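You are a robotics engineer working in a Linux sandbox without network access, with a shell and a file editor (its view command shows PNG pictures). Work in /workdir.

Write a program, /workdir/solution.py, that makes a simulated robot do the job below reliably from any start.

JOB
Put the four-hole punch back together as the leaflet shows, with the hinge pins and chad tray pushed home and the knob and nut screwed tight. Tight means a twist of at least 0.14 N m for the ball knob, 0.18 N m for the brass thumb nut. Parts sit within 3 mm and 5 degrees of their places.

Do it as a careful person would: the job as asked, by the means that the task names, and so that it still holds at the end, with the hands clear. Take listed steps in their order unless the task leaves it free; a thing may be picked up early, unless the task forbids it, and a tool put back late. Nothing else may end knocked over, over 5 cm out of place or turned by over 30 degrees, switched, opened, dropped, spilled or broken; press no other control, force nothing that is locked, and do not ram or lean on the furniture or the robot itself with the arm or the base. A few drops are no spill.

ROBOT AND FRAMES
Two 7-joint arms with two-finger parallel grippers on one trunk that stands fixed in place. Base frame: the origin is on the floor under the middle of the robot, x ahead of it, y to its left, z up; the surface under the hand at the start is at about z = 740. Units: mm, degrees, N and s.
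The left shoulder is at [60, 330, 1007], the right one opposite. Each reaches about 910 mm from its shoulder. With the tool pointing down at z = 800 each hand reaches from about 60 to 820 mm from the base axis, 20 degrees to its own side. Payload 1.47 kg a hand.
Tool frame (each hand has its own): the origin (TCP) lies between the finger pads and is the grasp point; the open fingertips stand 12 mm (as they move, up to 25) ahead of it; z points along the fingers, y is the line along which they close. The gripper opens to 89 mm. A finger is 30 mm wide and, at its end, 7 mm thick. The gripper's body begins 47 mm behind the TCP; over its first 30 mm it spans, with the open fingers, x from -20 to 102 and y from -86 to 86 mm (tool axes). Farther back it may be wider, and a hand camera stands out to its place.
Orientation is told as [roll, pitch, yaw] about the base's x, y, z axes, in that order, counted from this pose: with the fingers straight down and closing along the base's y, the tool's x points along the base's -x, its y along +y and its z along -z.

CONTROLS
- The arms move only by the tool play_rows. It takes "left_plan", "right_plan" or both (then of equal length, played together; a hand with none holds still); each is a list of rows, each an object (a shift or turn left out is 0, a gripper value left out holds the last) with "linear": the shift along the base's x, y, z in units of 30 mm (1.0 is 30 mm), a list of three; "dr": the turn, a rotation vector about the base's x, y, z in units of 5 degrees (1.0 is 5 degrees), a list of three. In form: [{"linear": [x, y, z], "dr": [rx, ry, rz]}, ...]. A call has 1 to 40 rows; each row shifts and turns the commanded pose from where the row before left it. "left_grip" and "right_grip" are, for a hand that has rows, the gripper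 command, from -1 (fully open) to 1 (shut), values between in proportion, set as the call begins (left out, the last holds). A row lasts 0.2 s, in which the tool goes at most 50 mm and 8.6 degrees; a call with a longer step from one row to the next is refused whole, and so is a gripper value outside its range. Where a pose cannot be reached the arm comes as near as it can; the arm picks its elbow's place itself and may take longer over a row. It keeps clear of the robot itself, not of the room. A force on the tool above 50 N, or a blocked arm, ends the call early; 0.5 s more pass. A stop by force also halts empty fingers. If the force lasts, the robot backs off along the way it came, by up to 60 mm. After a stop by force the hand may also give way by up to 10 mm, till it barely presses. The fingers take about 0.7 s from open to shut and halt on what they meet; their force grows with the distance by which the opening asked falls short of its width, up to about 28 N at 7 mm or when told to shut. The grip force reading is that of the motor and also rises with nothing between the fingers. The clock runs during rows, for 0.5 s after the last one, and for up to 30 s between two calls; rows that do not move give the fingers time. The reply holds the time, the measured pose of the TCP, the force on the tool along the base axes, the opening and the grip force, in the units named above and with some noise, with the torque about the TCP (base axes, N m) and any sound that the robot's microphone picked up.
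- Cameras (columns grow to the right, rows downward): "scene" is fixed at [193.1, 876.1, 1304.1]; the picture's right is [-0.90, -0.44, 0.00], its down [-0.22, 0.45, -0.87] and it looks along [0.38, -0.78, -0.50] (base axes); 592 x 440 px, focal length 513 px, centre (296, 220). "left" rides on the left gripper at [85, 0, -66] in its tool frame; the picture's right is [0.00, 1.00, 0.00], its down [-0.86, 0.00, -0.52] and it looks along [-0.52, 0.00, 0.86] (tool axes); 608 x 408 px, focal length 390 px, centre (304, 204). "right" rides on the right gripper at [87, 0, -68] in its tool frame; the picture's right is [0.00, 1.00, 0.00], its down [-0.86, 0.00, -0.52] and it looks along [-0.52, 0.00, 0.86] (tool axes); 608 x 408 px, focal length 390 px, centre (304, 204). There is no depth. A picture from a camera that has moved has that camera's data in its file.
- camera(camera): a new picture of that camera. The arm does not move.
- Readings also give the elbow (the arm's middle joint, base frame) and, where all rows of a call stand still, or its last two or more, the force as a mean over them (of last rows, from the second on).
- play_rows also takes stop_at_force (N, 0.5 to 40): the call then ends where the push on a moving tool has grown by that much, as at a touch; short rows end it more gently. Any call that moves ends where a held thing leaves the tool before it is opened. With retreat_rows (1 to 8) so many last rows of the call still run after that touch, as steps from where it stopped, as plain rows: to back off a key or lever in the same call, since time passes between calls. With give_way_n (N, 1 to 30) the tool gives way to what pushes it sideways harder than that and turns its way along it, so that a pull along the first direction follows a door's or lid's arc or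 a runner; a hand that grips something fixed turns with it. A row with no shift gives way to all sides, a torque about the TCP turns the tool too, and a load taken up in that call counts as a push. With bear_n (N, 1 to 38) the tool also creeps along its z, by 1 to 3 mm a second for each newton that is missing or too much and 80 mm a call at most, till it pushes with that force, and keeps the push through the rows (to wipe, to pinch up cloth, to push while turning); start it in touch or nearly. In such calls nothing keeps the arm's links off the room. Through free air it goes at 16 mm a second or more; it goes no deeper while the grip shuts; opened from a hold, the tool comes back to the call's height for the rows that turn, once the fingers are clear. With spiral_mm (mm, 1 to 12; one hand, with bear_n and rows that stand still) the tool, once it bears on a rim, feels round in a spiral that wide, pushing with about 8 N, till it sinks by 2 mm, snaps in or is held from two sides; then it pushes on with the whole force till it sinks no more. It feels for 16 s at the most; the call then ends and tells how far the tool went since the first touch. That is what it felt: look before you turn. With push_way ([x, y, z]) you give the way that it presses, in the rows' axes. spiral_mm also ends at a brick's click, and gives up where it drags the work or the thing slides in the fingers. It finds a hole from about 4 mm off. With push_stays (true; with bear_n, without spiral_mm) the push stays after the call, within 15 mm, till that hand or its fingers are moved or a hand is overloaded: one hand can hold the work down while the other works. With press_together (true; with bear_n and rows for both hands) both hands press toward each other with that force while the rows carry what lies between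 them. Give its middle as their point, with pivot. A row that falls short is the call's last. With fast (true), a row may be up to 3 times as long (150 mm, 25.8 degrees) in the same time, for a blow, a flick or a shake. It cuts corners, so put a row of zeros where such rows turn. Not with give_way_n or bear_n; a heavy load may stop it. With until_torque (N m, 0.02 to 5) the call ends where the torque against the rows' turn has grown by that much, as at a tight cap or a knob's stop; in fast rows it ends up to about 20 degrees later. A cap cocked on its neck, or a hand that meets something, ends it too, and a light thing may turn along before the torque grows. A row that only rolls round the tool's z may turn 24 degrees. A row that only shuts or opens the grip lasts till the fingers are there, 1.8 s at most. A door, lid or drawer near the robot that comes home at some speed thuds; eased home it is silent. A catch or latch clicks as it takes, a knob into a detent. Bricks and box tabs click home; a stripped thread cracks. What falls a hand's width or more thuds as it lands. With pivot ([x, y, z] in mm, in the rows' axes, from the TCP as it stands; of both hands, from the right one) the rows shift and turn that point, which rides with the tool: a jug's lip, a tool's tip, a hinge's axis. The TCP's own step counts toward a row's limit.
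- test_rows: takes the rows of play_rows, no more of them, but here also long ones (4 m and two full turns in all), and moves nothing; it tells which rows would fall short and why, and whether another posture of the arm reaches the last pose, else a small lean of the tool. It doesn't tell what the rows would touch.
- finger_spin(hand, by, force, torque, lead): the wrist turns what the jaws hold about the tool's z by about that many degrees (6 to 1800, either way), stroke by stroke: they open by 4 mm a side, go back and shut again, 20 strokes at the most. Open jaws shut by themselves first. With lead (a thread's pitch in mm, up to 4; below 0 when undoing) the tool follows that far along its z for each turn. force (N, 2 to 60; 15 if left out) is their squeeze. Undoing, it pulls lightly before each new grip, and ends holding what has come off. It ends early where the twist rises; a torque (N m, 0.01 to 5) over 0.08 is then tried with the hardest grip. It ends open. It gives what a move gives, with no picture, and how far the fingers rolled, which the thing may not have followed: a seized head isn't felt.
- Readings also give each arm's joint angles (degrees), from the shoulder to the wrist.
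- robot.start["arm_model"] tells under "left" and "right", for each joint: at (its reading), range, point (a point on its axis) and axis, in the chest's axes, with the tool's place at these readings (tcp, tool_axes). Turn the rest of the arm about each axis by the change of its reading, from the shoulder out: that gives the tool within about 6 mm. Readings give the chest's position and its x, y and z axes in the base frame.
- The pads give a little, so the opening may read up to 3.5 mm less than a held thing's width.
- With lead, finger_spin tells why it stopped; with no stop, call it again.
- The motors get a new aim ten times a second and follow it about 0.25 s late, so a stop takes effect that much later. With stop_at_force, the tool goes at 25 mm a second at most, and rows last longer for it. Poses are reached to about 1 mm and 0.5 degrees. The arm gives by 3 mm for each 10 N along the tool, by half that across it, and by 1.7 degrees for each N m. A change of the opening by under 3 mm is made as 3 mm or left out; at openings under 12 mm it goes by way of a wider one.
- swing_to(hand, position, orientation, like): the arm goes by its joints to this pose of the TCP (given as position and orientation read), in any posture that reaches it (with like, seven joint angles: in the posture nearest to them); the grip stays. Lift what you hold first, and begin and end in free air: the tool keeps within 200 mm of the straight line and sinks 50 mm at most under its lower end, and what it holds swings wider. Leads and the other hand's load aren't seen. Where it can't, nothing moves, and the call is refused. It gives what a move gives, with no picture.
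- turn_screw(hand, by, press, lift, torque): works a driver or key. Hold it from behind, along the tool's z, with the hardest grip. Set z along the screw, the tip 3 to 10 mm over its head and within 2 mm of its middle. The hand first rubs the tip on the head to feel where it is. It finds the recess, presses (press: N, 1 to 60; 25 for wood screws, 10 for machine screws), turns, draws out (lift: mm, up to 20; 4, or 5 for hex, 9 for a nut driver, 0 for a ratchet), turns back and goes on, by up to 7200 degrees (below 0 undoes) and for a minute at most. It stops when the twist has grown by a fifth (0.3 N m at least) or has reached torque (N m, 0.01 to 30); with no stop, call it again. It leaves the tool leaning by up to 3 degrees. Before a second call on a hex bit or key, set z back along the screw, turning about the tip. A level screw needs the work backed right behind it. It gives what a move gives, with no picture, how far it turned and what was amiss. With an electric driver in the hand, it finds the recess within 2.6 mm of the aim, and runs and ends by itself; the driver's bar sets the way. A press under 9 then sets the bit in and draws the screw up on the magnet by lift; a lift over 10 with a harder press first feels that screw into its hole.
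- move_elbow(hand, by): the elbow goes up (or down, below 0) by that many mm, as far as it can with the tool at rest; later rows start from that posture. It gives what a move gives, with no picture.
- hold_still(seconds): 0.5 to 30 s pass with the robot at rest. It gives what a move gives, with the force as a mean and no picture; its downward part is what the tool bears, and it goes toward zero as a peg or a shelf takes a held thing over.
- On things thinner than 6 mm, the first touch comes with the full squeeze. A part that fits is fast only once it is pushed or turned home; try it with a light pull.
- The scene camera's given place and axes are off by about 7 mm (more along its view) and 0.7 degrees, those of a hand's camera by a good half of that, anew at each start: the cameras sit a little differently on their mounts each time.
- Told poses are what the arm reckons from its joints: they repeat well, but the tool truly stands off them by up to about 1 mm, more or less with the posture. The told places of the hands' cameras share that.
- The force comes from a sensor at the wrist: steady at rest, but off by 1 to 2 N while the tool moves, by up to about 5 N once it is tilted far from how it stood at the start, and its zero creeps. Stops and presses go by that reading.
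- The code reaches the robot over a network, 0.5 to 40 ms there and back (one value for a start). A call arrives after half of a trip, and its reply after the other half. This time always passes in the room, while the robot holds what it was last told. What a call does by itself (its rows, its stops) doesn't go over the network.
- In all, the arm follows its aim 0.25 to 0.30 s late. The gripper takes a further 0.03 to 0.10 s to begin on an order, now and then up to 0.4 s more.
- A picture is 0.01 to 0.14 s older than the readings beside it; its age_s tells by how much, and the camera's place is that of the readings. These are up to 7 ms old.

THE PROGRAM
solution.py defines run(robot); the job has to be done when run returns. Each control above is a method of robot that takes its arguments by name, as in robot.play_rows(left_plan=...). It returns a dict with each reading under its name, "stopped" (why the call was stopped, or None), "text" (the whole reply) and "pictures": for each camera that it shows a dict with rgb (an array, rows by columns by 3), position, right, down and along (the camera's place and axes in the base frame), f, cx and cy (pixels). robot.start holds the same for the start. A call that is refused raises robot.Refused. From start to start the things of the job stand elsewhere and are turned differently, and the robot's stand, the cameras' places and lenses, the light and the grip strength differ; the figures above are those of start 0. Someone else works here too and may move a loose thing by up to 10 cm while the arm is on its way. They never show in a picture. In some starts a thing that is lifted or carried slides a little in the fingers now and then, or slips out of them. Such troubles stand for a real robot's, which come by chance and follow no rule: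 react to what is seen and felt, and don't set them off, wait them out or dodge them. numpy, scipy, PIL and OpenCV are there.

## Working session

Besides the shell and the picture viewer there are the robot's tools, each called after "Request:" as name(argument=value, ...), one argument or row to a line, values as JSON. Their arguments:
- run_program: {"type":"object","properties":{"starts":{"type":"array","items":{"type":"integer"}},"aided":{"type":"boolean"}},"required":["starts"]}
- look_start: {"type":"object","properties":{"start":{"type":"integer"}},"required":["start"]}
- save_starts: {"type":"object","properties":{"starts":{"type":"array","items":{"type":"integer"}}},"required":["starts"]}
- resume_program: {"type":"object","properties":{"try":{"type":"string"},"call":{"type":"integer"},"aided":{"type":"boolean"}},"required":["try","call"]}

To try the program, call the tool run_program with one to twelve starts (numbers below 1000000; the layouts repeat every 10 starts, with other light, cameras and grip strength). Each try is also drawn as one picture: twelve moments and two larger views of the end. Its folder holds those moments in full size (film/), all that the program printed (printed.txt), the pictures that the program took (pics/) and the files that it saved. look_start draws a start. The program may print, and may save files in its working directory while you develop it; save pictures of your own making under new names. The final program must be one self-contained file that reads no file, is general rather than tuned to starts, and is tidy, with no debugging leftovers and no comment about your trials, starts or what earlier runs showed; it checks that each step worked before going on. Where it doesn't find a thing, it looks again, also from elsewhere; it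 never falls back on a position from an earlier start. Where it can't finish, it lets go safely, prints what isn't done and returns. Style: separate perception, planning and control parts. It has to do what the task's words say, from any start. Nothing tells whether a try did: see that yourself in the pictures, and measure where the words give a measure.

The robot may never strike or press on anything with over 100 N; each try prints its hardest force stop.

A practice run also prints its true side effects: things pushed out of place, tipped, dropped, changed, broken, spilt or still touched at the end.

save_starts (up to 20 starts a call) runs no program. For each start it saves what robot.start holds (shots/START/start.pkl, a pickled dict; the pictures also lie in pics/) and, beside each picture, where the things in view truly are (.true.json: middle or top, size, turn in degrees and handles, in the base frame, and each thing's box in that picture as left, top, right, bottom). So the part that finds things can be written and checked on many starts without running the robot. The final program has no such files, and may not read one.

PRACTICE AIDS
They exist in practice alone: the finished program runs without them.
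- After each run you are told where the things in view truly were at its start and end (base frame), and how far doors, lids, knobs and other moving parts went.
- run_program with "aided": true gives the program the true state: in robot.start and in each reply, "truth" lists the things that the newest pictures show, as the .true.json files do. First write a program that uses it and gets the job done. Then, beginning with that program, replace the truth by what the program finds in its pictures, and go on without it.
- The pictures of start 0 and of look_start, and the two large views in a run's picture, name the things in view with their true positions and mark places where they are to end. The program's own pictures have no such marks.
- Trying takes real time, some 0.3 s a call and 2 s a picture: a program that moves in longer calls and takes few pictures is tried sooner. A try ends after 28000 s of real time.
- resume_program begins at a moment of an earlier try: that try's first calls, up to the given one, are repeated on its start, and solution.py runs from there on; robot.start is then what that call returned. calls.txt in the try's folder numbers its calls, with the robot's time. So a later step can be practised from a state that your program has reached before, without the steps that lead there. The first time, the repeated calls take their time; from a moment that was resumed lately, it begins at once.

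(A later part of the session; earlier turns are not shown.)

```bash
cd /workdir/dev; cat src/25_scene.py
```

```text
# ======================================================================================
# Perception: the things on the table
# ======================================================================================

class Thing:
    """A part or an obstacle. A loose one has a rest, a fitted one the name of its seat."""

    def __init__(self, kind, pose, rest=None):
        self.kind, self.shape, self.pose, self.rest = kind, kind.shape, pose, rest
        self.seat = None
        self.score = 0.0

    @property
    def centre(self):
        return carry(self.pose, self.shape.centre)

    @property
    def spot(self):
        """The level frame on the table under the middle of a loose thing's footprint."""
        return self.pose @ inverse(self.rest.pose)

    @property
    def usual(self):
        return self.rest in self.kind.rests[:1]

    @property
    def evidence(self):
        """By how much its edges show better than they do by chance. A pin's are faint."""
        return self.score - (0.22 if self.kind is PIN else 0.35)

    @property
    def credit(self):
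        """How far it is to be believed, against others of its kind."""
        return self.score + 0.15 * self.usual

    def lookalikes(self):
        """The other poses, each with its rest, that give much the same footprint."""
        return [(self.spot @ frame(yaw=yaw) @ rest.pose, rest) for rest in self.kind.rests
                for yaw in ((0,) if rest.round else (0, 180))
                if abs(rest.size - self.rest.size) < 2 and (yaw or rest is not self.rest)
                and self.kind not in (SPRING, STOP)]

    def take_nearest_rest(self):
        """Gives a tilted thing the rest that it is nearest to."""
        self.pose, self.rest = max(itertools.product(self.pose @ self.kind.twins, self.kind.rests),
                                   key=lambda pair: pair[0][2, :3] @ pair[1].pose[2, :3])

    def gap_to(self, other, limit):
        return gap_between(self.shape, self.pose, other.shape, other.pose, limit)

    def shown(self, view):
        """The share of it that lies in the view."""
        return view.shows(view.project(carry(self.pose, self.shape.points[::7]))).mean()


def obstacle(shape, pose):
    return Thing(Kind("obstacle", shape, []), pose)


class Chart:
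    """Views laid over one another on level planes, less what known things cover."""

    def __init__(self, views, table, centre, half_size):
        self.views, self.table = views, table
        self.corner, self.extent = centre[:2] - half_size, 2 * np.ones(2) * half_size
        self.unexplained = [view.clear.astype(np.float32) for view in views]

    def explain(self, thing):
        for view, mask in zip(self.views, self.unexplained):
            mask *= 1 - cv2.dilate(view.cover(thing.shape.solids, thing.pose), disc(3))

    def covers(self, thing):
        """Whether the thing lies within the chart, and two views show it well."""
        inside = np.abs((thing.centre[:2] - self.corner) / self.extent - 0.5).max() < 0.42
        shares = [thing.shown(view) for view in self.views]
        return inside and sum(share > (0.5 if thing.kind.large else 0.9) for share in shares) > 1

    def layer(self, colour, level, cell, quorum=1):
        """For each cell, the share of the views that show the colour, and whether any sees it."""
        size = (self.extent / cell).astype(int)
        total = np.zeros((size[1], size[0], 2), np.float32)
        for view, mask in zip(self.views, self.unexplained):
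            pixels = np.float32(view.middle + [[0, 0], [90, 0], [90, 90], [0, 90]])
            cells = (view.on_level(pixels, self.table + level)[:, :2] - self.corner) / cell
            total += cv2.warpPerspective(cv2.merge([view.colour(colour) * mask, mask]),
                                         cv2.getPerspectiveTransform(pixels, np.float32(cells)),
                                         tuple(size))
        return total[..., 0] / np.maximum(total[..., 1], quorum), total[..., 1] > 0.9

    def candidates(self, kind, least):
        """(score, thing) wherever the footprint of one of the kind's rests fits."""
        cell, step, strictness = (4.0, 5, 4) if kind.large else (1.5, 15, 1)
        facing = kind in (BED, STAND)  # their fronts are toward the robot
        for rest in kind.rests:
            shown = self.layer(kind.shape.colour, rest.level, cell)[0] ** strictness
            x, y, width, height = cv2.boundingRect(np.uint8(shown > least))
            if not width:
                continue
            yaws = np.arange(-90, 90, step) if facing else rest.yaws(step)
            scores = np.array([cv2.filter2D(shown[y:y + height, x:x + width], -1,
                                            stencil(rest, yaw, cell),
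                                            borderType=cv2.BORDER_CONSTANT) for yaw in yaws])
            best = scores.max(0)
            for j, i in np.argwhere((best > least) & (best == cv2.dilate(best, disc(6)))):
                spot = frame(*self.corner + cell * np.array([x + i, y + j]), self.table,
                             yaw=yaws[scores[:, j, i].argmax()])
                yield best[j, i], Thing(kind, spot @ rest.pose, rest)
                if not rest.round and not facing:
                    yield best[j, i], Thing(kind, spot @ frame(yaw=180) @ rest.pose, rest)

    def odd_spots(self, levels, rise=0, cell=2.0):
        """(density, point) where the views agree on unexplained edges at one of the levels."""
        layers = [self.layer("odd", level, cell, quorum=2)[0] ** 3 for level in levels]
        layers = np.array([cv2.GaussianBlur(layer, (0, 0), 8 / cell) for layer in layers])
        best = layers.max(0)
        return [(best[j, i], np.r_[self.corner + cell * np.array([i, j]),
                                   self.table + levels[layers[:, j, i].argmax()] + rise])
                for j, i in np.argwhere((best > 0.01) & (best == cv2.dilate(best, disc(6))))]

    def agreement(self, thing):
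        """The shares of its footprint, and of a band around the thing, that show its colour."""
        top = shifted(thing.spot, thing.rest.level * UP)
        shown, area = np.zeros(2), np.ones(2)
        for view, mask in zip(self.views, self.unexplained):
            if thing.shown(view):
                gap = cv2.distanceTransform(1 - view.cover(thing.shape.solids, thing.pose),
                                            cv2.DIST_L2, 3) / view.scale(thing.centre)
                for k, where in enumerate((view.cover(thing.rest.patches, top) > 0,
                                           (gap > 3) & (gap < 7))):
                    shown[k] += view.colours[thing.shape.colour][where] @ mask[where] / FULL
                    area[k] += mask[where].sum()
        return shown / area

    def suggests(self, thing):
        fill, spill = self.agreement(thing)
        return fill > 0.45 and fill - spill > 0.4

    def misses(self, thing):
        """Whether the views show the thing's spot, but not the thing."""
        top = carry(thing.spot, [thing.rest.level * UP])
        if not thing.kind.large and not any(sample(mask, view.project(top))[0] > 0.9 for
                                            view, mask in zip(self.views, self.unexplained)):
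            return False
        fill, spill = self.agreement(thing)
        return fill - spill < (0.72 if thing.kind.large else 0.3)


@lru_cache(maxsize=None)
def stencil(rest, yaw, cell):
    """A kernel that gives the mean inside a footprint less the mean around it."""
    half = int(max(np.linalg.norm(p.corners, axis=1).max() for p in rest.patches) / cell) + 5
    inside = np.zeros((8 * half + 4, 8 * half + 4), np.uint8)
    for patch in rest.patches:
        corners = (carry(frame(yaw=yaw), patch.corners)[:, :2] / cell + half) * 4 + 1.5
        cv2.fillConvexPoly(inside, cv2.convexHull(corners.round().astype(np.int32)), 1)
    gap = cv2.distanceTransform(1 - inside, cv2.DIST_L2, 3)
    around = (gap > 4) & (gap < 14)
    kernel = inside / inside.sum() - around / around.sum()
    return np.float32(kernel.reshape(2 * half + 1, 4, -1, 4).sum((1, 3)))


def mark_oddities(view, things, colour):
    """Wipes the things' edges from the view, and marks where other edges and the colour show."""
    tinted, view.wiped = view.colour(colour), np.zeros_like(view.wiped)
    for thing in things:
        _, pixels, normals = visible_edges(thing.shape, thing.pose, view)
        along = normals[:, ::-1] * [1, -1] * 2 * view.scale(thing.centre)
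        strokes = np.stack([pixels - along, pixels + along], 1).round().astype(np.int32)
        cv2.polylines(view.wiped, list(strokes), False, 1, 3)
        if thing.kind is BED:
            view.wiped |= view.cover([RULER], thing.pose)
        if thing.shape.colour in (colour, "any") or {thing.shape.colour, colour} <= DRAB:
            tinted *= 1 - cv2.dilate(view.cover(thing.shape.solids, thing.pose), disc(3))
    if colour != "steel":  # what shows the colour plainly lies in front of those edges
        plain = cv2.morphologyEx(np.uint8(tinted > 0.7), cv2.MORPH_OPEN, disc(8 * (colour in DRAB)))
        view.wiped &= 1 - cv2.dilate(plain, disc(4))
    view.edge_maps.clear()
    edges = np.uint8(np.linalg.norm(view.directions("channels"), axis=2) > 0.7) & view.clear
    edges &= 1 - cv2.dilate(view.wiped, disc(3))
    odd = (cv2.dilate(edges, disc(3)) + tinted * (1 - view.wiped)) / 2
    view.colours["odd"] = np.uint8(FULL * odd + 0.5)


def spot_bed(views, table):
    """The rough pose of the bed, or None."""
    found = list(Chart(views, table, np.array([550, 0]), np.array([350, 700])).candidates(BED, 0.3))
    return max(found, key=first)[1].pose if found else None


class Scene:
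    """What is known of the table and of the things on it."""

    def __init__(self, bed):
        self.bed, self.table = bed, bed.pose[2, 3]
        self.anchor = bed.pose  # the bed's pose as seen from all round; close fits start there
        self.things = [bed]
        self.table_outline, self.fences = None, []
        self.mirages = []  # where a part seemed to be in the present step, but was not got
        self.hunches = []  # finds of the present step that were too faint to be taken in
        self.wall = bed.pose @ frame(STAND_DEPTH)  # a cautious guess, till the table is mapped

    def begin_step(self):
        self.mirages, self.hunches = [], []
        self.move_bed(self.anchor)

    def loose(self, kind):
        return [thing for thing in self.things if thing.kind is kind and thing.rest]

    def surplus(self, kind):
        """How many more things of the kind are known than there are."""
        known, needed = ([each.kind for each in group] for group in (self.things, leaflet()))
        return known.count(kind) - max(needed.count(kind), 1)

    def missing(self, kinds=SMALL_KINDS):
        return [kind for kind in kinds if self.surplus(kind) < 0]

    def near(self, thing, margin=80):
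        return [other for other in self.things if other is not thing
                and np.linalg.norm(other.centre - thing.centre)
                < other.shape.radius + thing.shape.radius + margin]

    def move_bed(self, pose):
        change = pose @ inverse(self.bed.pose)
        for thing in self.things:
            if thing.seat or thing is self.bed:
                thing.pose = change @ thing.pose

    def score_bed(self, views, slack=0):
        """How well the views show the bed where it is taken to be, give or take the slack."""
        self.bed.score = edge_scores(BED.shape, self.bed.pose, views, grid(slack, 0.5),
                                     self.near(self.bed), most=400).max()
        return self.bed.score

    def follow_bed(self, views):
        """Finds the bed anew, if the views show it better somewhere else."""
        self.move_bed(self.anchor)
        before = self.score_bed(views)
        doubted = before < 0.45 and max(map(self.bed.shown, views)) > 0.5
        rough = spot_bed(views, self.table) if doubted else None
        if rough is not None:
            rough[2, 3] = self.table
            poses = [rough @ frame(yaw=yaw) for yaw in np.arange(-7, 7.1, 0.5)]
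            pose = search(BED.shape, poses, views, grid(32, 1.5), ())[1]
            self.move_bed(fit(BED.shape, pose, views, (5, 5, 0, 0, 0, 8)))
            if self.score_bed(views) > max(before + 0.15, 0.45):
                self.anchor = self.bed.pose
            self.move_bed(self.anchor)

    def fitted(self, seat_name):
        """The part in that seat, or None."""
        return next((thing for thing in self.things if thing.seat == seat_name), None)

    def pose_of(self, seat):
        return (self.fitted(seat.base) if seat.base else self.bed).pose @ seat.place

    def put_in(self, thing, seat, left_out=0):
        thing.pose = shifted(self.pose_of(seat), -left_out * self.bed.pose[:3, :3] @ seat.way)
        thing.seat, thing.rest = seat.name, None
        self.things.append(thing)

    def settle(self, thing, views, radius=4):
        """Fits a thing that rests on the table to the views that show it best, and scores it."""
        views = [view for view in views if thing.shown(view) > (0.12 if thing.kind.large else 0.6)]
        views.sort(key=lambda view: -thing.shown(view) * view.scale(thing.centre))
        views, others = views[:8 if thing.kind.large else 4], self.near(thing)
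        spread = (5, 5, 0, 0, 0, 0 if thing.rest.round else 8)
        if views and thing.kind.large:
            pose = fit(thing.shape, thing.pose, views, spread, others, reaches=COARSE_TO_FINE)
            slides = np.vstack([np.outer(np.arange(-90, 90), pose[:3, k]) for k in (0, 1)])
            pose = search(thing.shape, [pose], views, slides, others)[1]
            thing.pose = fit(thing.shape, pose, views, spread, others)
        elif views:
            poses = [thing.spot @ frame(yaw=turn) @ thing.rest.pose
                     for turn in ((0,) if thing.rest.round else range(-12, 13, 4))]
            pose = search(thing.shape, poses, views, grid(radius, 0.8), others)[1]
            thing.pose = fit(thing.shape, pose, views, spread, others, reaches=(3, 2, 1.5))
        thing.score = edge_score(thing.shape, thing.pose, views, others)

    def fit_board(self, stand, views):
        """Finds where the leaflet's board stands on its stand, and settles the two together."""
        poses = [stand.pose @ frame(yaw=yaw) for yaw in np.arange(-4, 4.1, 0.5)]
        pose = search(BOARD, poses, views, grid(30, 1), ())[1]
        pose = fit(BOARD, pose, views, (3, 3, 0, 0, 0, 2))
        for _ in range(2):
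            stand.shape = stand_shape(inverse(stand.pose) @ pose)
            self.settle(stand, views)

    def standoff(self, thing):
        """The gap to the nearest other thing; below zero if they overlap. The tray is hollow."""
        return min([5] + [max(thing.gap_to(other, 5), 0 if other.kind is TRAY else -5)
                          for other in self.near(thing)])

    def has_room(self, thing):
        """Whether a small part can be where it seems to be."""
< truncated lines 295-332 >
... def reading(bonus):
            if thing.kind.large:  # its long edges fit either way round, but its outline does not
                bonus += 2000 * np.subtract(*self.chart_of(thing, [view]).agreement(thing))
            return (support(thing.shape, thing.pose, view, self.near(thing)) + bonus,
                    thing.score, thing.pose, thing.rest)

        self.settle(thing, [view], radius=8)
        if thing.evidence < (0.06 if self.chart_of(thing, [view]).misses(thing) else -0.04):
            self.dismiss(thing)
            return False
        best = thought = reading(6)
        for thing.pose, thing.rest in thing.lookalikes():
            self.settle(thing, [view])
            best = max(best, reading(0), key=first)
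        _, thing.score, thing.pose, thing.rest = best
        return best is thought

    def fit_load(self, load, held, pinch, view):
        """The pose of a held part in the tool's frame. From then on the view leaves it out."""
        shape, load.pose = load.shape, view.tool @ held
        others = self.near(load) + [obstacle(fingers(round(view.opening) + 2), view.tool)]
        clear, view.clear = view.clear, np.ones_like(view.clear)
        pads = view.tool @ pinch
        pose = fit(shape, load.pose, [view], (0.1, 0.3, 0.6, 0.1, 0.2, 0.1), others, pads)
        slides, options = np.outer(np.arange(-12, 5, 0.6), UP), []
        for pitch in range(-60, 61, 3):
            swung = pads @ frame(pitch=pitch) @ inverse(pads) @ pose
            score, slid = search(shape, [swung], [view], slides, others)
            doubt = (0.1 + max(abs(pitch) - 20, 0) / 300) * (2 if load.kind is SPRING else 1)
            options.append((score - doubt, doubt, slid))
        _, doubt, slid = max(options, key=first)
        slid = fit(shape, slid, [view], (0.3, 0.3, 1, 0.1, 2, 0.1), others, pads, (3, 2, 1.5))
        gain = edge_score(shape, slid, [view], others) - edge_score(shape, pose, [view], others)
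        load.pose = slid if gain > doubt else pose
        load.score = edge_score(shape, load.pose, [view], others)
        view.clear = clear * (1 - cv2.dilate(view.cover(shape.solids, load.pose), disc(4)))
        return inverse(view.tool) @ load.pose

    def refit(self, seat, views):
        """Fits the bed, and the part that carries the seat, to close views of the seat.

        They show few of its edges, so it is held near its anchor, lest it slide along the line
        of sight. A large load hides too much of it for any fit.
        """
        self.move_bed(self.anchor)
        if not seat.kind.large:
            self.move_bed(fit(BED.shape, self.bed.pose, views, (0.2, 0.2, 0.2, 0, 0, 0.2),
                              self.near(self.bed), frame(*self.pose_of(seat)[:3, 3])))
        self.score_bed(views[-1:], slack=3)
        if seat.base:
            base = self.fitted(seat.base)
            pivot, play = PLAY[base.kind]
            base.pose = fit(base.shape, base.pose, views, play, self.near(base), base.pose @ pivot)

    def shortfall(self, seat, views):
        """How far the views show the seat's part to stand out, and how clearly they show it."""
        part, way = self.fitted(seat.name), self.bed.pose[:3, :3] @ seat.way
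        across = grid(1.2, 0.8, tuple(np.flatnonzero(seat.way == 0))) @ self.bed.pose[:3, :3].T
        shifts = np.vstack([across - out * way for out in np.arange(-1, seat.depth + 3, 0.5)])
        home = self.pose_of(seat)
        score, pose = search(part.shape, [home], views, shifts, self.near(part))
        return (home - pose)[:3, 3] @ way, score

    def shows_fitted(self, seat, view, proud, least):
        """Whether the view shows the part in its seat, standing out by about so much at most.

        A punch pin is grey on grey, so it is known by the top of its spring being hidden.
        """
        if seat.kind is not PIN:
            out, score = self.shortfall(seat, [view])
            return out < proud + 3.1 and score > least
        spring = self.fitted(seat.name.replace(PIN.name, SPRING.name))
        coils = cv2.erode(view.cover(spring.shape.solids, spring.pose), disc(2)) & view.clear
        cap = view.cover(PIN.shape.solids[1:], self.pose_of(seat))
        hidden, bare = (view.colour("yellow")[coils & part > 0] for part in (cap, 1 - cap))
        return min(hidden.size, bare.size) > 20 and bare.mean() - hidden.mean() > 0.4

    def update(self, views, centre, half_size):
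        """Forgets what the views show to be gone, and takes in what is new round the centre."""
        chart = Chart(views, self.table, centre, half_size)
        doubted = [thing for thing in self.things if thing.rest and thing.kind not in (BED, STAND)
                   and chart.covers(thing)]
        self.things = [thing for thing in self.things if thing not in doubted]
        for thing in self.things:
            chart.explain(thing)
        for thing in sorted(doubted, key=lambda thing: -thing.shape.radius):
            before = thing.pose
            self.settle(thing, views, radius=8)
            if not chart.misses(thing):
                self.admit(chart, [thing], lenient=distance(before, thing.pose) < 2.5)
        first_time = self.table_outline is None
        if first_time:
            self.outline_table(Chart(views, self.table, centre, half_size + 150))
        for kind in self.missing(LARGE_KINDS):
            self.admit(chart, [thing for _, thing in self.candidates(chart, [kind], 0.35)[-8:]])
            if kind.grips and not first_time:
                self.look_for_perched(kind, views, centre, half_size + 40)
        if first_time:
            self.fence_off(Chart(views, self.table, centre, half_size + 150))
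        self.admit_small(chart, SMALL_KINDS, 0.5)
        self.admit_small(chart, self.missing(), 0.35)
        for thing in sorted(self.things, key=lambda thing: thing.credit):
            if thing.rest and self.surplus(thing.kind) > 0:
                self.things.remove(thing)

    def candidates(self, chart, kinds, least):
        """(score, thing) for what may lie on the table, by its colour; the likeliest last."""
        return sorted(((score, thing) for kind in kinds
                       for score, thing in chart.candidates(kind, least)
                       if self.in_the_open(thing.spot[None, :3, 3], 6)), key=first)

    def admit_small(self, chart, kinds, least):
        found = self.candidates(chart, kinds, least)
        while found:
            best, leader = found[-1]
            group = [c for c in found if distance(c[1].spot, leader.spot) < 22]
            found = [c for c in found if c not in group]
            self.admit(chart, [thing for score, thing in group
                               if score > best - 0.2 and chart.suggests(thing)])

    def look_for_perched(self, kind, views, centre, half_size):
        """Looks if a large part has come down aslant on other things, rather than flat."""
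        flat, found = self.loose(kind), []
        self.things = [thing for thing in self.things if thing not in flat]
        for rise in (10, 45, 80):
            chart = Chart(views, self.table + rise, centre, half_size)
            for stand in self.loose(STAND):
                chart.explain(stand)
            for _, thing in sorted(chart.candidates(kind, 0.15), key=first)[-4:]:
                self.fit_freely(thing, views, (32, 24, 20, *COARSE_TO_FINE))
                self.fit_freely(thing, views, (5, 4, 3, 2))
                found.append(thing)
        best = max(found, key=lambda thing: thing.score, default=None)
        least = max([0.1] + [thing.evidence + 0.04 for thing in flat])
        self.things += [best] if best and best.evidence > least else flat

    def fit_freely(self, thing, views, reaches):
        thing.pose = fit(thing.shape, thing.pose, views, (10, 10, 10, 8, 8, 8), reaches=reaches)
        thing.score = edge_score(thing.shape, thing.pose, views, self.near(thing, 30))

    def odd_chart(self, kind, views, centre, half_size):
        """A chart of what known things don't account for, and might be a part of that kind."""
        chart = Chart(views, self.table, centre, half_size)
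        for thing in self.things:
            if thing.kind not in DECKS and not thing.seat:
                chart.explain(thing)
        for view in views:
            mark_oddities(view, self.things, kind.shape.colour)
        return chart

    def leads(self, spots, least):
        """The points of those odd spots that lie over the table, the likeliest first."""
        return [point for density, point in sorted(spots, key=first, reverse=True)
                if density > least and self.in_the_open(point[None], 6)]

    def look_for_lying(self, kind, chart):
        """Looks for a small part by its edges, flat on the table or on a deck."""
        spots, guesses = chart.odd_spots([8], -8), []
        for deck in self.things:
            if deck.kind in DECKS:
                level = deck.pose[2, 3] + DECKS[deck.kind] - self.table
                spots += [(density, point) for density, point in chart.odd_spots([level + 8], -8)
                          if deck.shape.gap(carry(inverse(deck.pose), [point]), 6) < 6]
        for point, rest in itertools.product(self.leads(spots, 0.02)[:10], kind.rests):
            poses = [frame(*point, yaw=yaw) @ rest.pose
                     for yaw in range(0, 1 if rest.round else 360, 12)]
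            others = self.near(Thing(kind, poses[0]), 30)
            pose = search(kind.shape, poses, chart.views, grid(18, 1.1), others)[1]
            guesses.append(Thing(kind, pose, rest))
            self.settle(guesses[-1], chart.views)
        return self.admit_best(guesses, chart)

    def look_for_leaning(self, kind, chart, point):
        """Looks for a small part by its edges, turned any way, close to a point."""
        def refine(poses, radius, count):
            shifts = grid(radius, radius / 6.5, (0, 1, 2))
            rough = [search(kind.shape, [pose], chart.views, shifts, ()) for pose in poses]
            for _, pose in sorted(rough, key=first)[-count:]:
                guesses.append(Thing(kind, pose))
                self.fit_freely(guesses[-1], chart.views, (5, 5, 4, 3, 2, 1.5))
                guesses[-1].take_nearest_rest()
            return max(guesses, key=lambda thing: thing.score)

        def turned(middle, seed):
            return [frame(*middle, *angles) @ frame(*-kind.shape.corners.mean(0))
                    for angles in Rotation.random(600, seed).as_euler("xyz", degrees=True)]

        guesses = []
        best = refine(turned(point, 0), 16, 20)
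        if best.evidence > -0.15:
            best = refine(turned(carry(best.pose, kind.shape.corners.mean(0)), 1), 12, 20)
            refine([best.pose] + [pose for pose, _ in best.lookalikes()], 8, 8)
        return self.admit_best(guesses, chart)

    def admit_best(self, guesses, chart):
        """Takes in the clearest guess that is in sight and touches something; tells if it did."""
        for thing in sorted(guesses, key=lambda thing: -thing.score):
            height = carry(thing.pose, thing.shape.corners)[:, 2].min() - self.table
            if (thing.evidence > 0 and -3 < min(height, self.standoff(thing)) < 4
                    and self.has_room(thing) and chart.covers(thing)
                    and not self.belongs_to_other(thing, chart.views)):
                (self.things if thing.evidence > 0.12 else self.hunches).append(thing)
                return thing in self.things
        return False

    def trust_hunch(self, kind):
        """Takes in the clearest faint find of that kind; tells if there was one."""
        for thing in sorted(self.hunches, key=lambda thing: -thing.credit):
            if thing.kind is kind and self.has_room(thing):
                self.hunches.remove(thing)
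                self.things.append(thing)
                return True
        return False

    def belongs_to_other(self, thing, views):
        """Whether its colour goes on over the table beyond it, though no known thing is near."""
        chart, around = self.chart_of(thing, views), np.float32(thing.centre + circle(90))[:, :2]
        patch = cv2.intersectConvexConvex(self.table_outline, around.copy())[1]
        top = Solid([(x, y, z) for x, y in patch[:, 0] for z in (-1, 0)])
        for view, mask in zip(views, chart.unexplained):
            mask *= cv2.erode(view.cover([top], frame(z=self.table)), disc(8))
        return self.standoff(thing) >= 5 and chart.agreement(thing)[1] > 0.16

    def outline_table(self, chart, cell=4.0):
        shown, seen = chart.layer("any", 0, cell)
        bare = cv2.morphologyEx(np.uint8(seen & (shown < 0.8)), cv2.MORPH_OPEN, disc(4))
        self.table_outline = np.float32(cv2.convexHull(cv2.findNonZero(bare)) * cell + chart.corner)

    def fence_off(self, chart, cell=4.0):
        """Takes note of the wall behind the table, and of bulky things on it that aren't known."""
        for thing in self.things:
            chart.explain(thing)
        taken = np.uint8(chart.layer("any", 0, cell)[0] > 0.8)
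        hull = np.int32((self.table_outline - chart.corner) / cell + 0.5)
        taken &= cv2.fillConvexPoly(np.zeros_like(taken), hull, 1)
        bulky = cv2.morphologyEx(taken, cv2.MORPH_OPEN, disc(5))
        bulky = cv2.dilate(bulky, disc(3)) & taken
        for contour in cv2.findContours(bulky, cv2.RETR_EXTERNAL, cv2.CHAIN_APPROX_SIMPLE)[0]:
            if cv2.contourArea(contour) > 50:
                corners = cv2.convexHull(contour)[:, 0] * cell + chart.corner
                fence = Solid([(x, y, z) for x, y in corners for z in (0, FENCE_HEIGHT)])
                self.fences.append(obstacle(Shape([fence], step=8), frame(z=self.table)))
        self.things += self.fences
        stands = self.loose(STAND)
        front = stands[0].pose if stands else self.bed.pose
        depth = ((self.table_outline[:, 0] - front[:2, 3]) @ front[:2, 0]).max()
        self.wall = front @ frame(min(depth, STAND_DEPTH + 5) if stands else depth - 40)

    def screens(self, point, eye):
        """From how many of four places round the eye the leaflet's stand hides the point."""
        return sum(stand.shape.hides(carry(inverse(stand.pose), [point]), place, 0)[0]
                   for stand in self.loose(STAND)
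                   for place in carry(inverse(stand.pose), eye) + circle(70, sides=4))

    def wall_gap(self, shape, pose):
        """How far the shape stays from the wall that rises behind the table."""
        return -carry(inverse(self.wall) @ pose, shape.corners)[:, 0].max()

    def in_the_open(self, points, margin):
        """Whether the points lie that far from the table's edge and from the fences."""
        return (all(cv2.pointPolygonTest(self.table_outline, (x, y), True) > margin
                    for x, y in points[:, :2])
                and all(fence.shape.gap(points * [1, 1, 0], margin) >= margin
                        for fence in self.fences))
```

```bash
cd /workdir/dev; cat src/20_vision.py; cat lab.py; cat m1.py
```

```text
# ======================================================================================
# Perception: pictures and the fitting of shapes
# ======================================================================================

USUAL_TABLE = 740.0
DRAB = {"grey", "steel", "dark"}  # colours that are easily taken for one another
FULL = 200  # the top value of the colour masks, which are kept as bytes
COARSE_TO_FINE = (16, 10, 6, 4, 3, 2)  # how far to look for edges, in pixels


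class Camera:
    """A hand camera: where it is told to sit on the tool, and the correction to that."""

    def __init__(self, picture, tool):
        self.mount = inverse(tool) @ self.told_pose(picture)
        self.correction = np.eye(4)
        self.table_tones = None

    @staticmethod
    def told_pose(picture):
        pose = frame(*picture["position"])
        axes = np.array([picture["right"], picture["down"], picture["along"]], float).T
        pose[:3, :3] = Rotation.from_matrix(axes).as_matrix()
        return pose


def sample(image, pixels):
    """The image's values at pixel positions (an array of two or three dimensions)."""
    grid = np.ascontiguousarray(pixels, np.float32).reshape(len(pixels), -1, 2)
    values = cv2.remap(image, grid, None, cv2.INTER_LINEAR, borderMode=cv2.BORDER_REPLICATE)
    return values.reshape(pixels.shape[:-1] + image.shape[2:])


def disc(radius):
    size = 2 * int(round(radius)) + 1
    return cv2.getStructuringElement(cv2.MORPH_ELLIPSE, (size, size))


class View:
    """One picture of a hand camera."""

    def __init__(self, picture, camera, opening):
        self.rgb = np.asarray(picture["rgb"])
        self.camera, self.opening = camera, opening
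        self.told = camera.told_pose(picture)
        self.tool = self.told @ inverse(camera.mount)
        self.focal = picture["f"]
        self.middle = np.array([picture["cx"], picture["cy"]]) - 0.5
        self.edge_maps, self.wiped = {}, np.zeros(self.rgb.shape[:2], np.uint8)

    @property
    def pose(self):
        return self.told @ self.camera.correction

    @property
    def eye(self):
        return self.pose[:3, 3]

    def project(self, points):
        local = carry(inverse(self.pose), points)
        return local[..., :2] / np.maximum(local[..., 2:], 5.0) * self.focal + self.middle

    def on_level(self, pixels, z):
        """Where the rays through the pixels meet the level z."""
        flat = (np.asarray(pixels, float) - self.middle) / self.focal
        rays = np.concatenate([flat, np.ones_like(flat[..., :1])], -1) @ self.pose[:3, :3].T
        return self.eye + rays * (z - self.eye[2]) / np.minimum(rays[..., 2:], -1e-3)

    def scale(self, point):
        """Pixels per mm at that point."""
        return self.focal / max(carry(inverse(self.pose), point)[2], 30.0)

    def cover(self, solids, pose):
        """A mask of the pixels that the solids cover."""
        mask = np.zeros(self.rgb.shape[:2], np.uint8)
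        for solid in solids:
            corners = carry(pose, solid.corners)
            if ((corners - self.eye) @ self.pose[:3, 2]).max() > 5:
                pixels = np.round(self.project(corners) * 8).astype(np.int32)
                cv2.fillConvexPoly(mask, cv2.convexHull(pixels), 1, shift=3)
        return mask

    def shows(self, pixels):
        """Which pixel positions lie in the picture and not on the fingers."""
        return sample(self.clear, pixels) > 0 if len(pixels) else np.zeros(0, bool)

    def learn_table(self):
        """Takes the table's colour, for this camera, from the strip in front of the robot."""
        pixels = self.project(grid(400, 8) * [0.25, 1, 0] + [400, 0, USUAL_TABLE])
        self.camera.table_tones = np.median(sample(self.tones, pixels[self.shows(pixels)]), 0)

    @cached_property
    def clear(self):
        mask = 1 - cv2.dilate(self.cover(jaws(round(self.opening)), self.tool), disc(3))
        mask[:3], mask[-3:], mask[:, :3], mask[:, -3:] = 0, 0, 0, 0
        return mask

    @property
    @lru_cache(maxsize=8)
    def channels(self):
        """Brightness and two colour differences, scaled to a common exposure."""
        rgb = self.rgb.astype(np.float32)
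        r, g, b = cv2.split(rgb * np.float32(130 / max(np.percentile(rgb[::4, ::4], 75), 50)))
        return cv2.merge([(r + g + b) / 3, 0.7 * (r - b), 0.9 * (g - (r + b) / 2)])

    @property
    def tones(self):
        """Lightness, warmth and magenta cast, as logarithms."""
        r, g, b = cv2.split(np.log(cv2.GaussianBlur(self.rgb.astype(np.float32), (0, 0), 1) + 6))
        return cv2.merge([(r + g + b) / 3, r - b, (r + b) / 2 - g])

    def colour(self, name):
        """A mask, from 0 to 1, of where that colour shows."""
        return self.colours[name] * np.float32(1 / FULL)

    @cached_property
    def colours(self):
        """For each colour, a mask from 0 to FULL. Colours are judged against the table's."""
        light, warm, magenta = cv2.split(self.tones - self.camera.table_tones)
        purple = (magenta > 0.2) & (warm < 0.15)
        red = (warm > 0.45) & (magenta > 0.12)
        yellow = (warm > 0.45) & ~red
        plain = ~(purple | red | yellow)
        dark = plain & ((light < -1.2) | (light < -0.55) & (warm > 0.05))
        grey = np.maximum(plain * np.clip((warm - 0.08) / 0.08, 0, 1), dark)
        glare = (self.rgb[..., :2].min(2) > 0.93 * self.rgb.max()) & (light > 0.3)
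        busy = np.uint8(cv2.morphologyEx(light, cv2.MORPH_GRADIENT, disc(1)) > 0.12)
        steel = np.maximum(grey, plain * cv2.morphologyEx(busy, cv2.MORPH_CLOSE, disc(2)))
        masks = {"purple": purple, "red": red, "yellow": np.maximum(yellow, 0.5 * glare),
                 "dark": dark, "grey": grey, "steel": steel, "any": np.maximum(grey, ~plain)}
        return {name: np.uint8(FULL * mask + 0.5) for name, mask in masks.items()}

    @cached_property
    def coils(self):
        """Yellowness, other than that of wood, with the gaps between a spring's coils closed."""
        r, g, b = cv2.split(cv2.GaussianBlur(self.rgb.astype(np.float32), (0, 0), 0.7))
        yellow = np.clip(((r + g) / 2 - b) / (r + g + b + 30) * 300, 0, 25) * 3
        green = np.clip((self.camera.table_tones[2] - self.tones[..., 2] - 0.09) / 0.08, 0, 1)
        wood = cv2.erode(np.uint8(self.colour("yellow") - green > 0.9), disc(10)) > 0
        patches = cv2.connectedComponents(cv2.dilate(self.colours["yellow"] // FULL, disc(2)))[1]
        yellow *= np.where(np.isin(patches, np.unique(patches[wood])), green, 1)
        return cv2.morphologyEx(yellow, cv2.MORPH_CLOSE, disc(7))[..., None]

    @property
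    def blurred_coils(self):
        return cv2.GaussianBlur(self.coils, (0, 0), 2)

    @property
    @lru_cache(maxsize=4)
    def matte(self):
        """The channels without the narrow streaks of glare that lie on polished steel."""
        light, warm, green = cv2.split(self.channels)
        return cv2.merge([cv2.morphologyEx(light, cv2.MORPH_OPEN, disc(3)), 2 * warm, green])

    def directions(self, image):
        """The edge directions in the image of that name, less the edges that were wiped."""
        if image not in self.edge_maps:
            found = edge_directions(getattr(self, image))
            self.edge_maps[image] = found * (1 - self.wiped[..., None])
        return self.edge_maps[image]


def edge_directions(image):
    """Edge directions as doubled-angle vectors, near unit length on any clear edge."""
    smooth = cv2.GaussianBlur(image, (0, 0), 0.8)
    gx = np.atleast_3d(cv2.Sobel(smooth, cv2.CV_32F, 1, 0, scale=1 / 8))
    gy = np.atleast_3d(cv2.Sobel(smooth, cv2.CV_32F, 0, 1, scale=1 / 8))
    xx, yy, xy = (cv2.GaussianBlur((a * b).sum(2), (0, 0), 0.7)
                  for a, b in ((gx, gx), (gy, gy), (gx, gy)))
    energy = xx + yy
    norm = 0.5 * energy + 0.5 * cv2.dilate(energy, disc(2)) + 3 * np.median(energy) + 3
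    return cv2.merge([(xx - yy) / norm, 2 * xy / norm])


def visible_edges(shape, pose, view, others=(), masked=True):
    """The shape's edge points that the view shows, their pixels and their pixel normals."""
    eye = carry(inverse(pose), view.eye)
    chosen = np.flatnonzero(shape.facing(eye))
    points = carry(pose, shape.points[chosen])
    pixels = view.project(points)
    inside = ((pixels > 3) & (pixels < np.array(view.rgb.shape[1::-1]) - 4)).all(1)
    keep = inside & view.shows(pixels) if masked else inside
    chosen, points, pixels = chosen[keep], points[keep], pixels[keep]
    keep = ~shape.hides(shape.points[chosen], eye, -0.15)
    for other in others:
        back = inverse(other.pose)
        keep[keep] = ~other.shape.hides(carry(back, points[keep]), carry(back, view.eye), -0.1)
    along = view.project(points + shape.tangents[chosen] @ pose[:3, :3].T * 0.1) - pixels
    normals = unit(along)[:, ::-1] * [1, -1]
    return shape.points[chosen[keep]], pixels[keep], normals[keep]


def doubled(normals):
    return np.stack([normals[:, 0] ** 2 - normals[:, 1] ** 2, 2 * normals.prod(1)], 1)


def nearest_edges(image, pixels, normals, reach):
    """Looks along each normal for an image edge; gives its offset and a weight for it."""
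    offsets = np.arange(-reach - 1.5, reach + 1.51, 0.5)
    lines = pixels[:, None] + offsets[:, None] * normals[:, None]
    sideways = normals[:, None, ::-1] * [1, -1]
    profile = sum(sample(image, lines + k * sideways) for k in (-2, -1, 0, 1, 2)) / 5
    slope = np.linalg.norm(profile[:, 3:] - profile[:, :-3], axis=2) / 1.5
    before, here, after = slope[:, :-2], slope[:, 1:-1], slope[:, 2:]
    places = offsets[1:-4] + 0.75
    peaks = (here >= before) & (here > after)
    best = np.argmax(peaks * np.sqrt(here) * np.exp(-0.7 * (places / reach) ** 2), axis=1)
    rows = np.arange(len(pixels))
    a, b, c = before[rows, best], here[rows, best], after[rows, best]
    fine = np.clip(0.25 * (c - a) / np.maximum(2 * b - a - c, 1e-6), -0.25, 0.25)
    return places[best] + fine, peaks[rows, best] * b ** 2 / (b ** 2 + 25)


class Matches:
    """Edge points of a shape, paired with the edges found next to them in one view.

    Over a long reach, and for a spring, only the outline of the shape's colour is used.
    """

    def __init__(self, shape, pose, view, reach, others=(), masked=True):
        points, pixels, normals = visible_edges(shape, pose, view, others, masked)
        image = view.matte if shape is PIN.shape else view.channels
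        if len(pixels) and (reach > 5 or shape is SPRING.shape):
            cover = view.cover(shape.coloured, pose)
            outer = sample(cover, pixels + 2 * normals) != sample(cover, pixels - 2 * normals)
            points, pixels, normals = points[outer], pixels[outer], normals[outer]
            image = view.coils if reach <= 5 else 60 * view.colour(shape.colour)[..., None]
        self.view, self.points, self.normals = view, points, normals
        self.targets, self.weights = pixels, np.zeros(0)
        if len(pixels):
            offsets, self.weights = nearest_edges(image, pixels, normals, reach)
            self.targets = pixels + offsets[:, None] * normals

    def errors(self, pose):
        pixels = self.view.project(carry(pose, self.points))
        return ((pixels - self.targets) * self.normals).sum(1)


def solve(errors, weights, start, spread, tolerance):
    """Robust least squares over values that are expected within `spread` of zero."""
    values, spread = np.array(start, float), np.asarray(spread, float)
    free = np.flatnonzero(spread > 0)
    base = errors(values)
    nudges = np.eye(len(values))[free] * 1e-3
    slopes = np.stack([(errors(values + nudge) - base) / 1e-3 for nudge in nudges], 1)
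    stiffness, step = 1 / spread[free] ** 2, np.zeros(len(free))
    for _ in range(6):
        trust = weights / (1 + ((base + slopes @ step) / tolerance) ** 2) ** 2
        step = -np.linalg.solve(slopes.T @ (slopes * trust[:, None]) + np.diag(stiffness),
                                slopes.T @ (trust * base) + stiffness * values[free])
    values[free] += step
    return values


def fit(shape, pose, views, spread, others=(), axes=None, reaches=(4, 3, 2, 1.5)):
    """Moves the pose onto the edges in the views.

    `spread` tells how far it may be off in shift and turn, about `axes` (by default
    the base's axes, set in the shape's middle).
    """
    axes = frame(*carry(pose, shape.centre)) if axes is None else axes
    local, values = inverse(axes) @ pose, np.zeros(6)
    for reach in reaches:
        matches = [Matches(shape, pose, view, reach, others) for view in views]
        values = solve(
            lambda v: np.concatenate([m.errors(axes @ frame(*v) @ local) for m in matches]),
            np.concatenate([m.weights for m in matches]), values, spread, 0.7 * reach)
        pose = axes @ frame(*values) @ local
    return pose


def calibrate(views, shape, pose):
    """Corrects the cameras' mounts from views of one thing and of the fingers.

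    Gives the thing's pose.
    """
    cameras = list({view.camera: None for view in views})
    tips = [fingertips_shape(view.opening) for view in views]
    spread = [10, 10, 10, 0, 0, 5] + [3, 3, 6, 0.5, 0.5, 0.5] * len(cameras)
    first_view = len(spread)
    spread += [0.25] * 3 * len(views)

    def poses(values):
        for camera, correction in zip(cameras, values[6:first_view].reshape(-1, 6)):
            camera.correction = frame(*correction)
        thing = pose @ frame(*values[:6])
        return ([shifted(thing, play) for play in values[first_view:].reshape(-1, 3)]
                + [view.tool for view in views])

    values = np.zeros(len(spread))
    for reach in (40, 28, 18, 12, 8, 6, 4, 3, 2, 1.5):
        matches = [Matches(shape, at, view, reach) for view, at in zip(views, poses(values))]
        matches += [Matches(t, v.tool, v, reach + 1, masked=False) for t, v in zip(tips, views)]
        weights = [m.weights * (1 if i < len(views) else 0.1) for i, m in enumerate(matches)]
        values = solve(lambda v: np.concatenate([m.errors(at) for m, at in zip(matches, poses(v))]),
                       np.concatenate(weights), values, spread, 0.7 * reach)
    poses(values)
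    return pose @ frame(*values[:6])


def edge_scores(shape, pose, views, shifts, others=(), masked=True, most=120):
    """For each shift of the pose, how well the shape's edges agree with the views, to 1."""
    total, count = np.zeros(len(shifts)), 0
    for view in views:
        points, _, normals = visible_edges(shape, pose, view, others, masked)
        if len(points):
            stride = 1 + len(points) // most
            pixels = view.project(carry(pose, points[::stride]) + shifts[:, None])
            image = {SPRING.shape: "blurred_coils", PIN.shape: "matte"}.get(shape, "channels")
            agreement = sample(view.directions(image), pixels) * doubled(normals[::stride])
            total += agreement.sum(2).mean(1) * len(points)
            count += len(points)
    return total / (count + 8)


def edge_score(shape, pose, views, others=(), masked=True):
    return float(edge_scores(shape, pose, views, np.zeros((1, 3)), others, masked, 400)[0])


def support(shape, pose, view, others):
    """The length of the shape's edges that show in the view, less a part of those that don't.

    Edges that lie on one another in the picture count once.
    """
    _, pixels, normals = visible_edges(shape, pose, view, others)
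    if not len(pixels):
        return 0.0
    image = view.directions("matte" if shape is PIN.shape else "channels")
    agreement = sample(image, pixels + np.arange(-2, 3)[:, None, None] * normals) * doubled(normals)
    apart = np.linalg.norm(pixels - pixels[:, None], axis=2) / view.scale(pose[:3, 3])
    return (agreement.sum(2).max(0) - 0.35) @ (3 / np.exp(-apart ** 2 / 2.9).sum(1))


def search(shape, poses, views, shifts, others):
    """Tries each pose with each shift; gives the best score and its pose."""
    scores = np.array([edge_scores(shape, pose, views, shifts, others) for pose in poses])
    i, j = np.unravel_index(scores.argmax(), scores.shape)
    return scores[i, j], shifted(poses[i], shifts[j])


def grid(radius, step, axes=(0, 1)):
    """Shifts that fill a circle (or a ball) across the given axes."""
    line = np.arange(-int(radius / step), int(radius / step) + 1) * step
    shifts = np.zeros((len(line) ** len(axes), 3))
    shifts[:, axes] = np.stack(np.meshgrid(*[line] * len(axes)), -1).reshape(len(shifts), -1)
    return shifts[np.linalg.norm(shifts, axis=1) <= radius]


import sys,pickle,glob,time,os
for f in sorted(glob.glob('/workdir/dev/src/*.py')): exec(compile(open(f).read(),f,'exec'))
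from PIL import Image
np.set_printoptions(precision=2,suppress=True,linewidth=170)
def rundir(s): return sorted(glob.glob(f'/workdir/runs/*_start{s}'))[0] if isinstance(s,int) else '/workdir/runs/'+s
def load(s):
    d=rundir(s); L=pickle.load(open(d+'/log.pkl','rb')); C={}; V=[]
    for l in L:
        h=l['cam']; st=l['state']
        if h not in C: C[h]=Camera(l['pic'],frame(*st[h+'_position'],*st[h+'_orientation'])@TOOL_DOWN)
        v=View(l['pic'],C[h],st[h+'_width']); v.tag=l.get('tag'); v.hand=h; V.append(v)
    for i in ((5,15) if len(V)==20 else (28,36)): V[i].learn_table()
    S=pickle.load(open(d+'/start.pkl','rb')) if os.path.exists(d+'/start.pkl') else None
    return C,V,S
def true_bed(S):
    t=[t for t in S['truth'] if t['name']=='punch bed'][0]
    return frame(*t['centre'][:2],t['foot_top_z'][0],yaw=t['yaw']+90)@frame(-5.5)
def tile(ims,cols,out='/workdir/pics/m.png'):
    cols=min(cols,len(ims))
    while len(ims)%cols: ims.append(ims[0]*0)
    Image.fromarray(np.vstack([np.hstack(ims[i:i+cols]) for i in range(0,len(ims),cols)])).save(out)
def overlay(items,size=300,cols=6,out='/workdir/pics/m.png',masked=True,gam=.7,pad=20):
    ims=[]
    for shape,pose,v in items:
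        p,px,n=visible_edges(shape,pose,v,masked=masked)
        if not len(px): continue
        c=(px.min(0)+px.max(0))/2; s=size/(np.ptp(px,axis=0).max()+pad)
        M=np.array([[-s,0,size/2+s*c[0]],[0,-s,size/2+s*c[1]]])
        im=cv2.warpAffine((255*(v.rgb/255.)**gam).astype(np.uint8),M,(size,size),flags=cv2.INTER_CUBIC)
        for q in px@M[:,:2].T+M[:,2]: cv2.circle(im,(int(q[0]*8),int(q[1]*8)),5,(0,255,0),-1,cv2.LINE_AA,3)
        ims.append(im)
    tile(ims,cols,out)
def fitdims(name,make,dims,pose,views,spread=(9,9,0.01,0,0,9),ds=3,reaches=(6,5,4,3,2,2,1.5,1.5),per=0.15):
    keys=list(dims); d0=np.array([dims[k] for k in keys],float); n=len(keys); val=np.zeros(6+n+3*len(views))
    mk=lambda v:make(**dict(zip(keys,d0+v[6:6+n])))
    P=lambda v,i:shifted(frame(*pose[:3,3])@frame(*v[:6])@frame(*-pose[:3,3])@pose,v[6+n+3*i:9+n+3*i] if i is not None else 0)
    from scipy.spatial import cKDTree
    for r in reaches:
        sh=mk(val); ms=[Matches(sh,P(val,i),v,r) for i,v in enumerate(views)]
        D=[]
        for k in range(n):
            v2=val.copy(); v2[6+k]+=1e-3; s2=mk(v2); t=cKDTree(s2.points)
            D.append([np.clip((s2.points[t.query(m.points)[1]]-m.points)/1e-3,-3,3) for m in ms])
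        base=[m.points.copy() for m in ms]; v0=val.copy()
        def err(v):
            o=[]
            for i,m in enumerate(ms):
                m.points=base[i]+sum(D[k][i]*(v[6+k]-v0[6+k]) for k in range(n)); o.append(m.errors(P(v,i)))
            return np.concatenate(o)
        val=solve(err,np.concatenate([m.weights for m in ms]),val,np.r_[spread,[ds]*n,[per]*3*len(views)],.7*r)
    T=P(val,None); print(name,T[:3,3],round(bearing(T[:,0]),2),{k:round(float(x),2) for k,x in zip(keys,d0+val[6:6+n])},'res',np.median(abs(err(val))).round(2))
    fitdims.per=val[6+n:].reshape(-1,3); fitdims.dims=d0+val[6:6+n]
    return [(mk(val),P(val,i),v) for i,v in enumerate(views)]
def loadcal(s,f='cal1.pkl'):
    C,V,S=load(s); val=pickle.load(open('/workdir/dev/'+f,'rb'))[s]
    for k,c in enumerate(C.values()): c.correction=frame(*val[6+6*k:12+6*k])
    return C,V,S,(true_bed(S) if S else np.eye(4))@frame(*val[:6])
class FakeArm:
    def __init__(s,n,cam):
        k=1 if n=='left' else -1; s.name=n; s.reach=Reach(np.array([60,330*k,1007.])); s.load=None; s.parked=True; s.aim=s.pose=tool_pose([330,k*480,1050],k*60); s.berth=s.aim; s.camera=cam; s.opening=89; s.last_joint=-140; s.reluctance=lambda t:0
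def loadscene(s):
    C,V,S,bed=loadcal(s); T,o=pickle.load(open(f'/workdir/dev/scene{s}.pkl','rb')); K={k.name:k for k in LARGE_KINDS+SMALL_KINDS}
    th=[Thing(K[n],p,K[n].rests[r]) if n in K else Thing(Kind(n,Shape([Solid(r)],step=8),[]),p) for n,p,r in T]
    sc=Scene(th[0]); sc.things=th; sc.table_outline=o; sc.wall=sc.loose(STAND)[0].pose@frame(207); sc.fences=[t for t in th if not t.rest]
    return sc,Planner(sc,[FakeArm(n,C[n]) for n in('left','right')])
_src=open('/workdir/dev/debug.py').read(); N=[0]; KINDS={k.name:k for k in LARGE_KINDS+SMALL_KINDS}
exec(_src[_src.index('def restore'):_src.index('def wrap_method')]); exec(_src[_src.index('def six'):_src.index('KINDS =')])
class Run:
    """Run('009').at(n) -> (view, job before the picture); after(n) -> job at the next picture"""
    def __init__(s,name): s.dir=glob.glob(f'/workdir/runs/{name}*')[0]; s.L={l['n']:l for l in pickle.load(open(s.dir+'/views.pkl','rb'))}; s.ns=sorted(s.L)
    def job(s,n): return restore(None,s.L[n]['state'])
    def after(s,n): return s.job(s.ns[min(s.ns.index(n)+1,len(s.ns)-1)])
    def view(s,n,job=None):
        l=s.L[n]; job=job or s.job(s.ns[-1]); a=[a for a in job.arms if a.name==l['cam']][0]
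        if not hasattr(s,'files'): s.files=sorted([f for f in glob.glob(s.dir+'/pics/*.png') if not os.path.basename(f).startswith('000')],key=lambda f:int(os.path.basename(f).split('_')[0]))
        v=View(dict(l['pic'],rgb=np.array(Image.open(s.files[s.ns.index(n)]).convert('RGB'))),a.camera,l['opening']); v.arm=a; v.truth=l['truth']; v.n=n; return v
    def at(s,n): j=s.job(n); return s.view(n,j),j
def crop(v,point,half,size=300,items=(),gam=.75):
    c=v.project(point); s=size/(2*half*v.scale(point)); M=np.array([[-s,0,size/2+s*c[0]],[0,-s,size/2+s*c[1]]])
    im=cv2.warpAffine((255*(v.rgb/255.)**gam).astype(np.uint8),M,(size,size),flags=cv2.INTER_CUBIC)
    for k,(sh,p,*o) in enumerate(items):
        for q in visible_edges(sh,p,v,*o)[1]@M[:,:2].T+M[:,2]: cv2.circle(im,(int(q[0]*8),int(q[1]*8)),4,[(0,255,0),(255,0,0),(0,255,255)][k%3],-1,cv2.LINE_AA,3)
    cv2.putText(im,str(getattr(v,'n','')),(2,12),0,.4,(255,255,0)); return im
def main(job):
    try:
        if not STATE: job.persist(job.explore)
        elif LABEL.startswith('recover'): job.recover()
        job.assemble()
    finally:
        job.stand_down(); print('left', [s.name for s in job.left_to_do()][:1])
    mark('end')
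```

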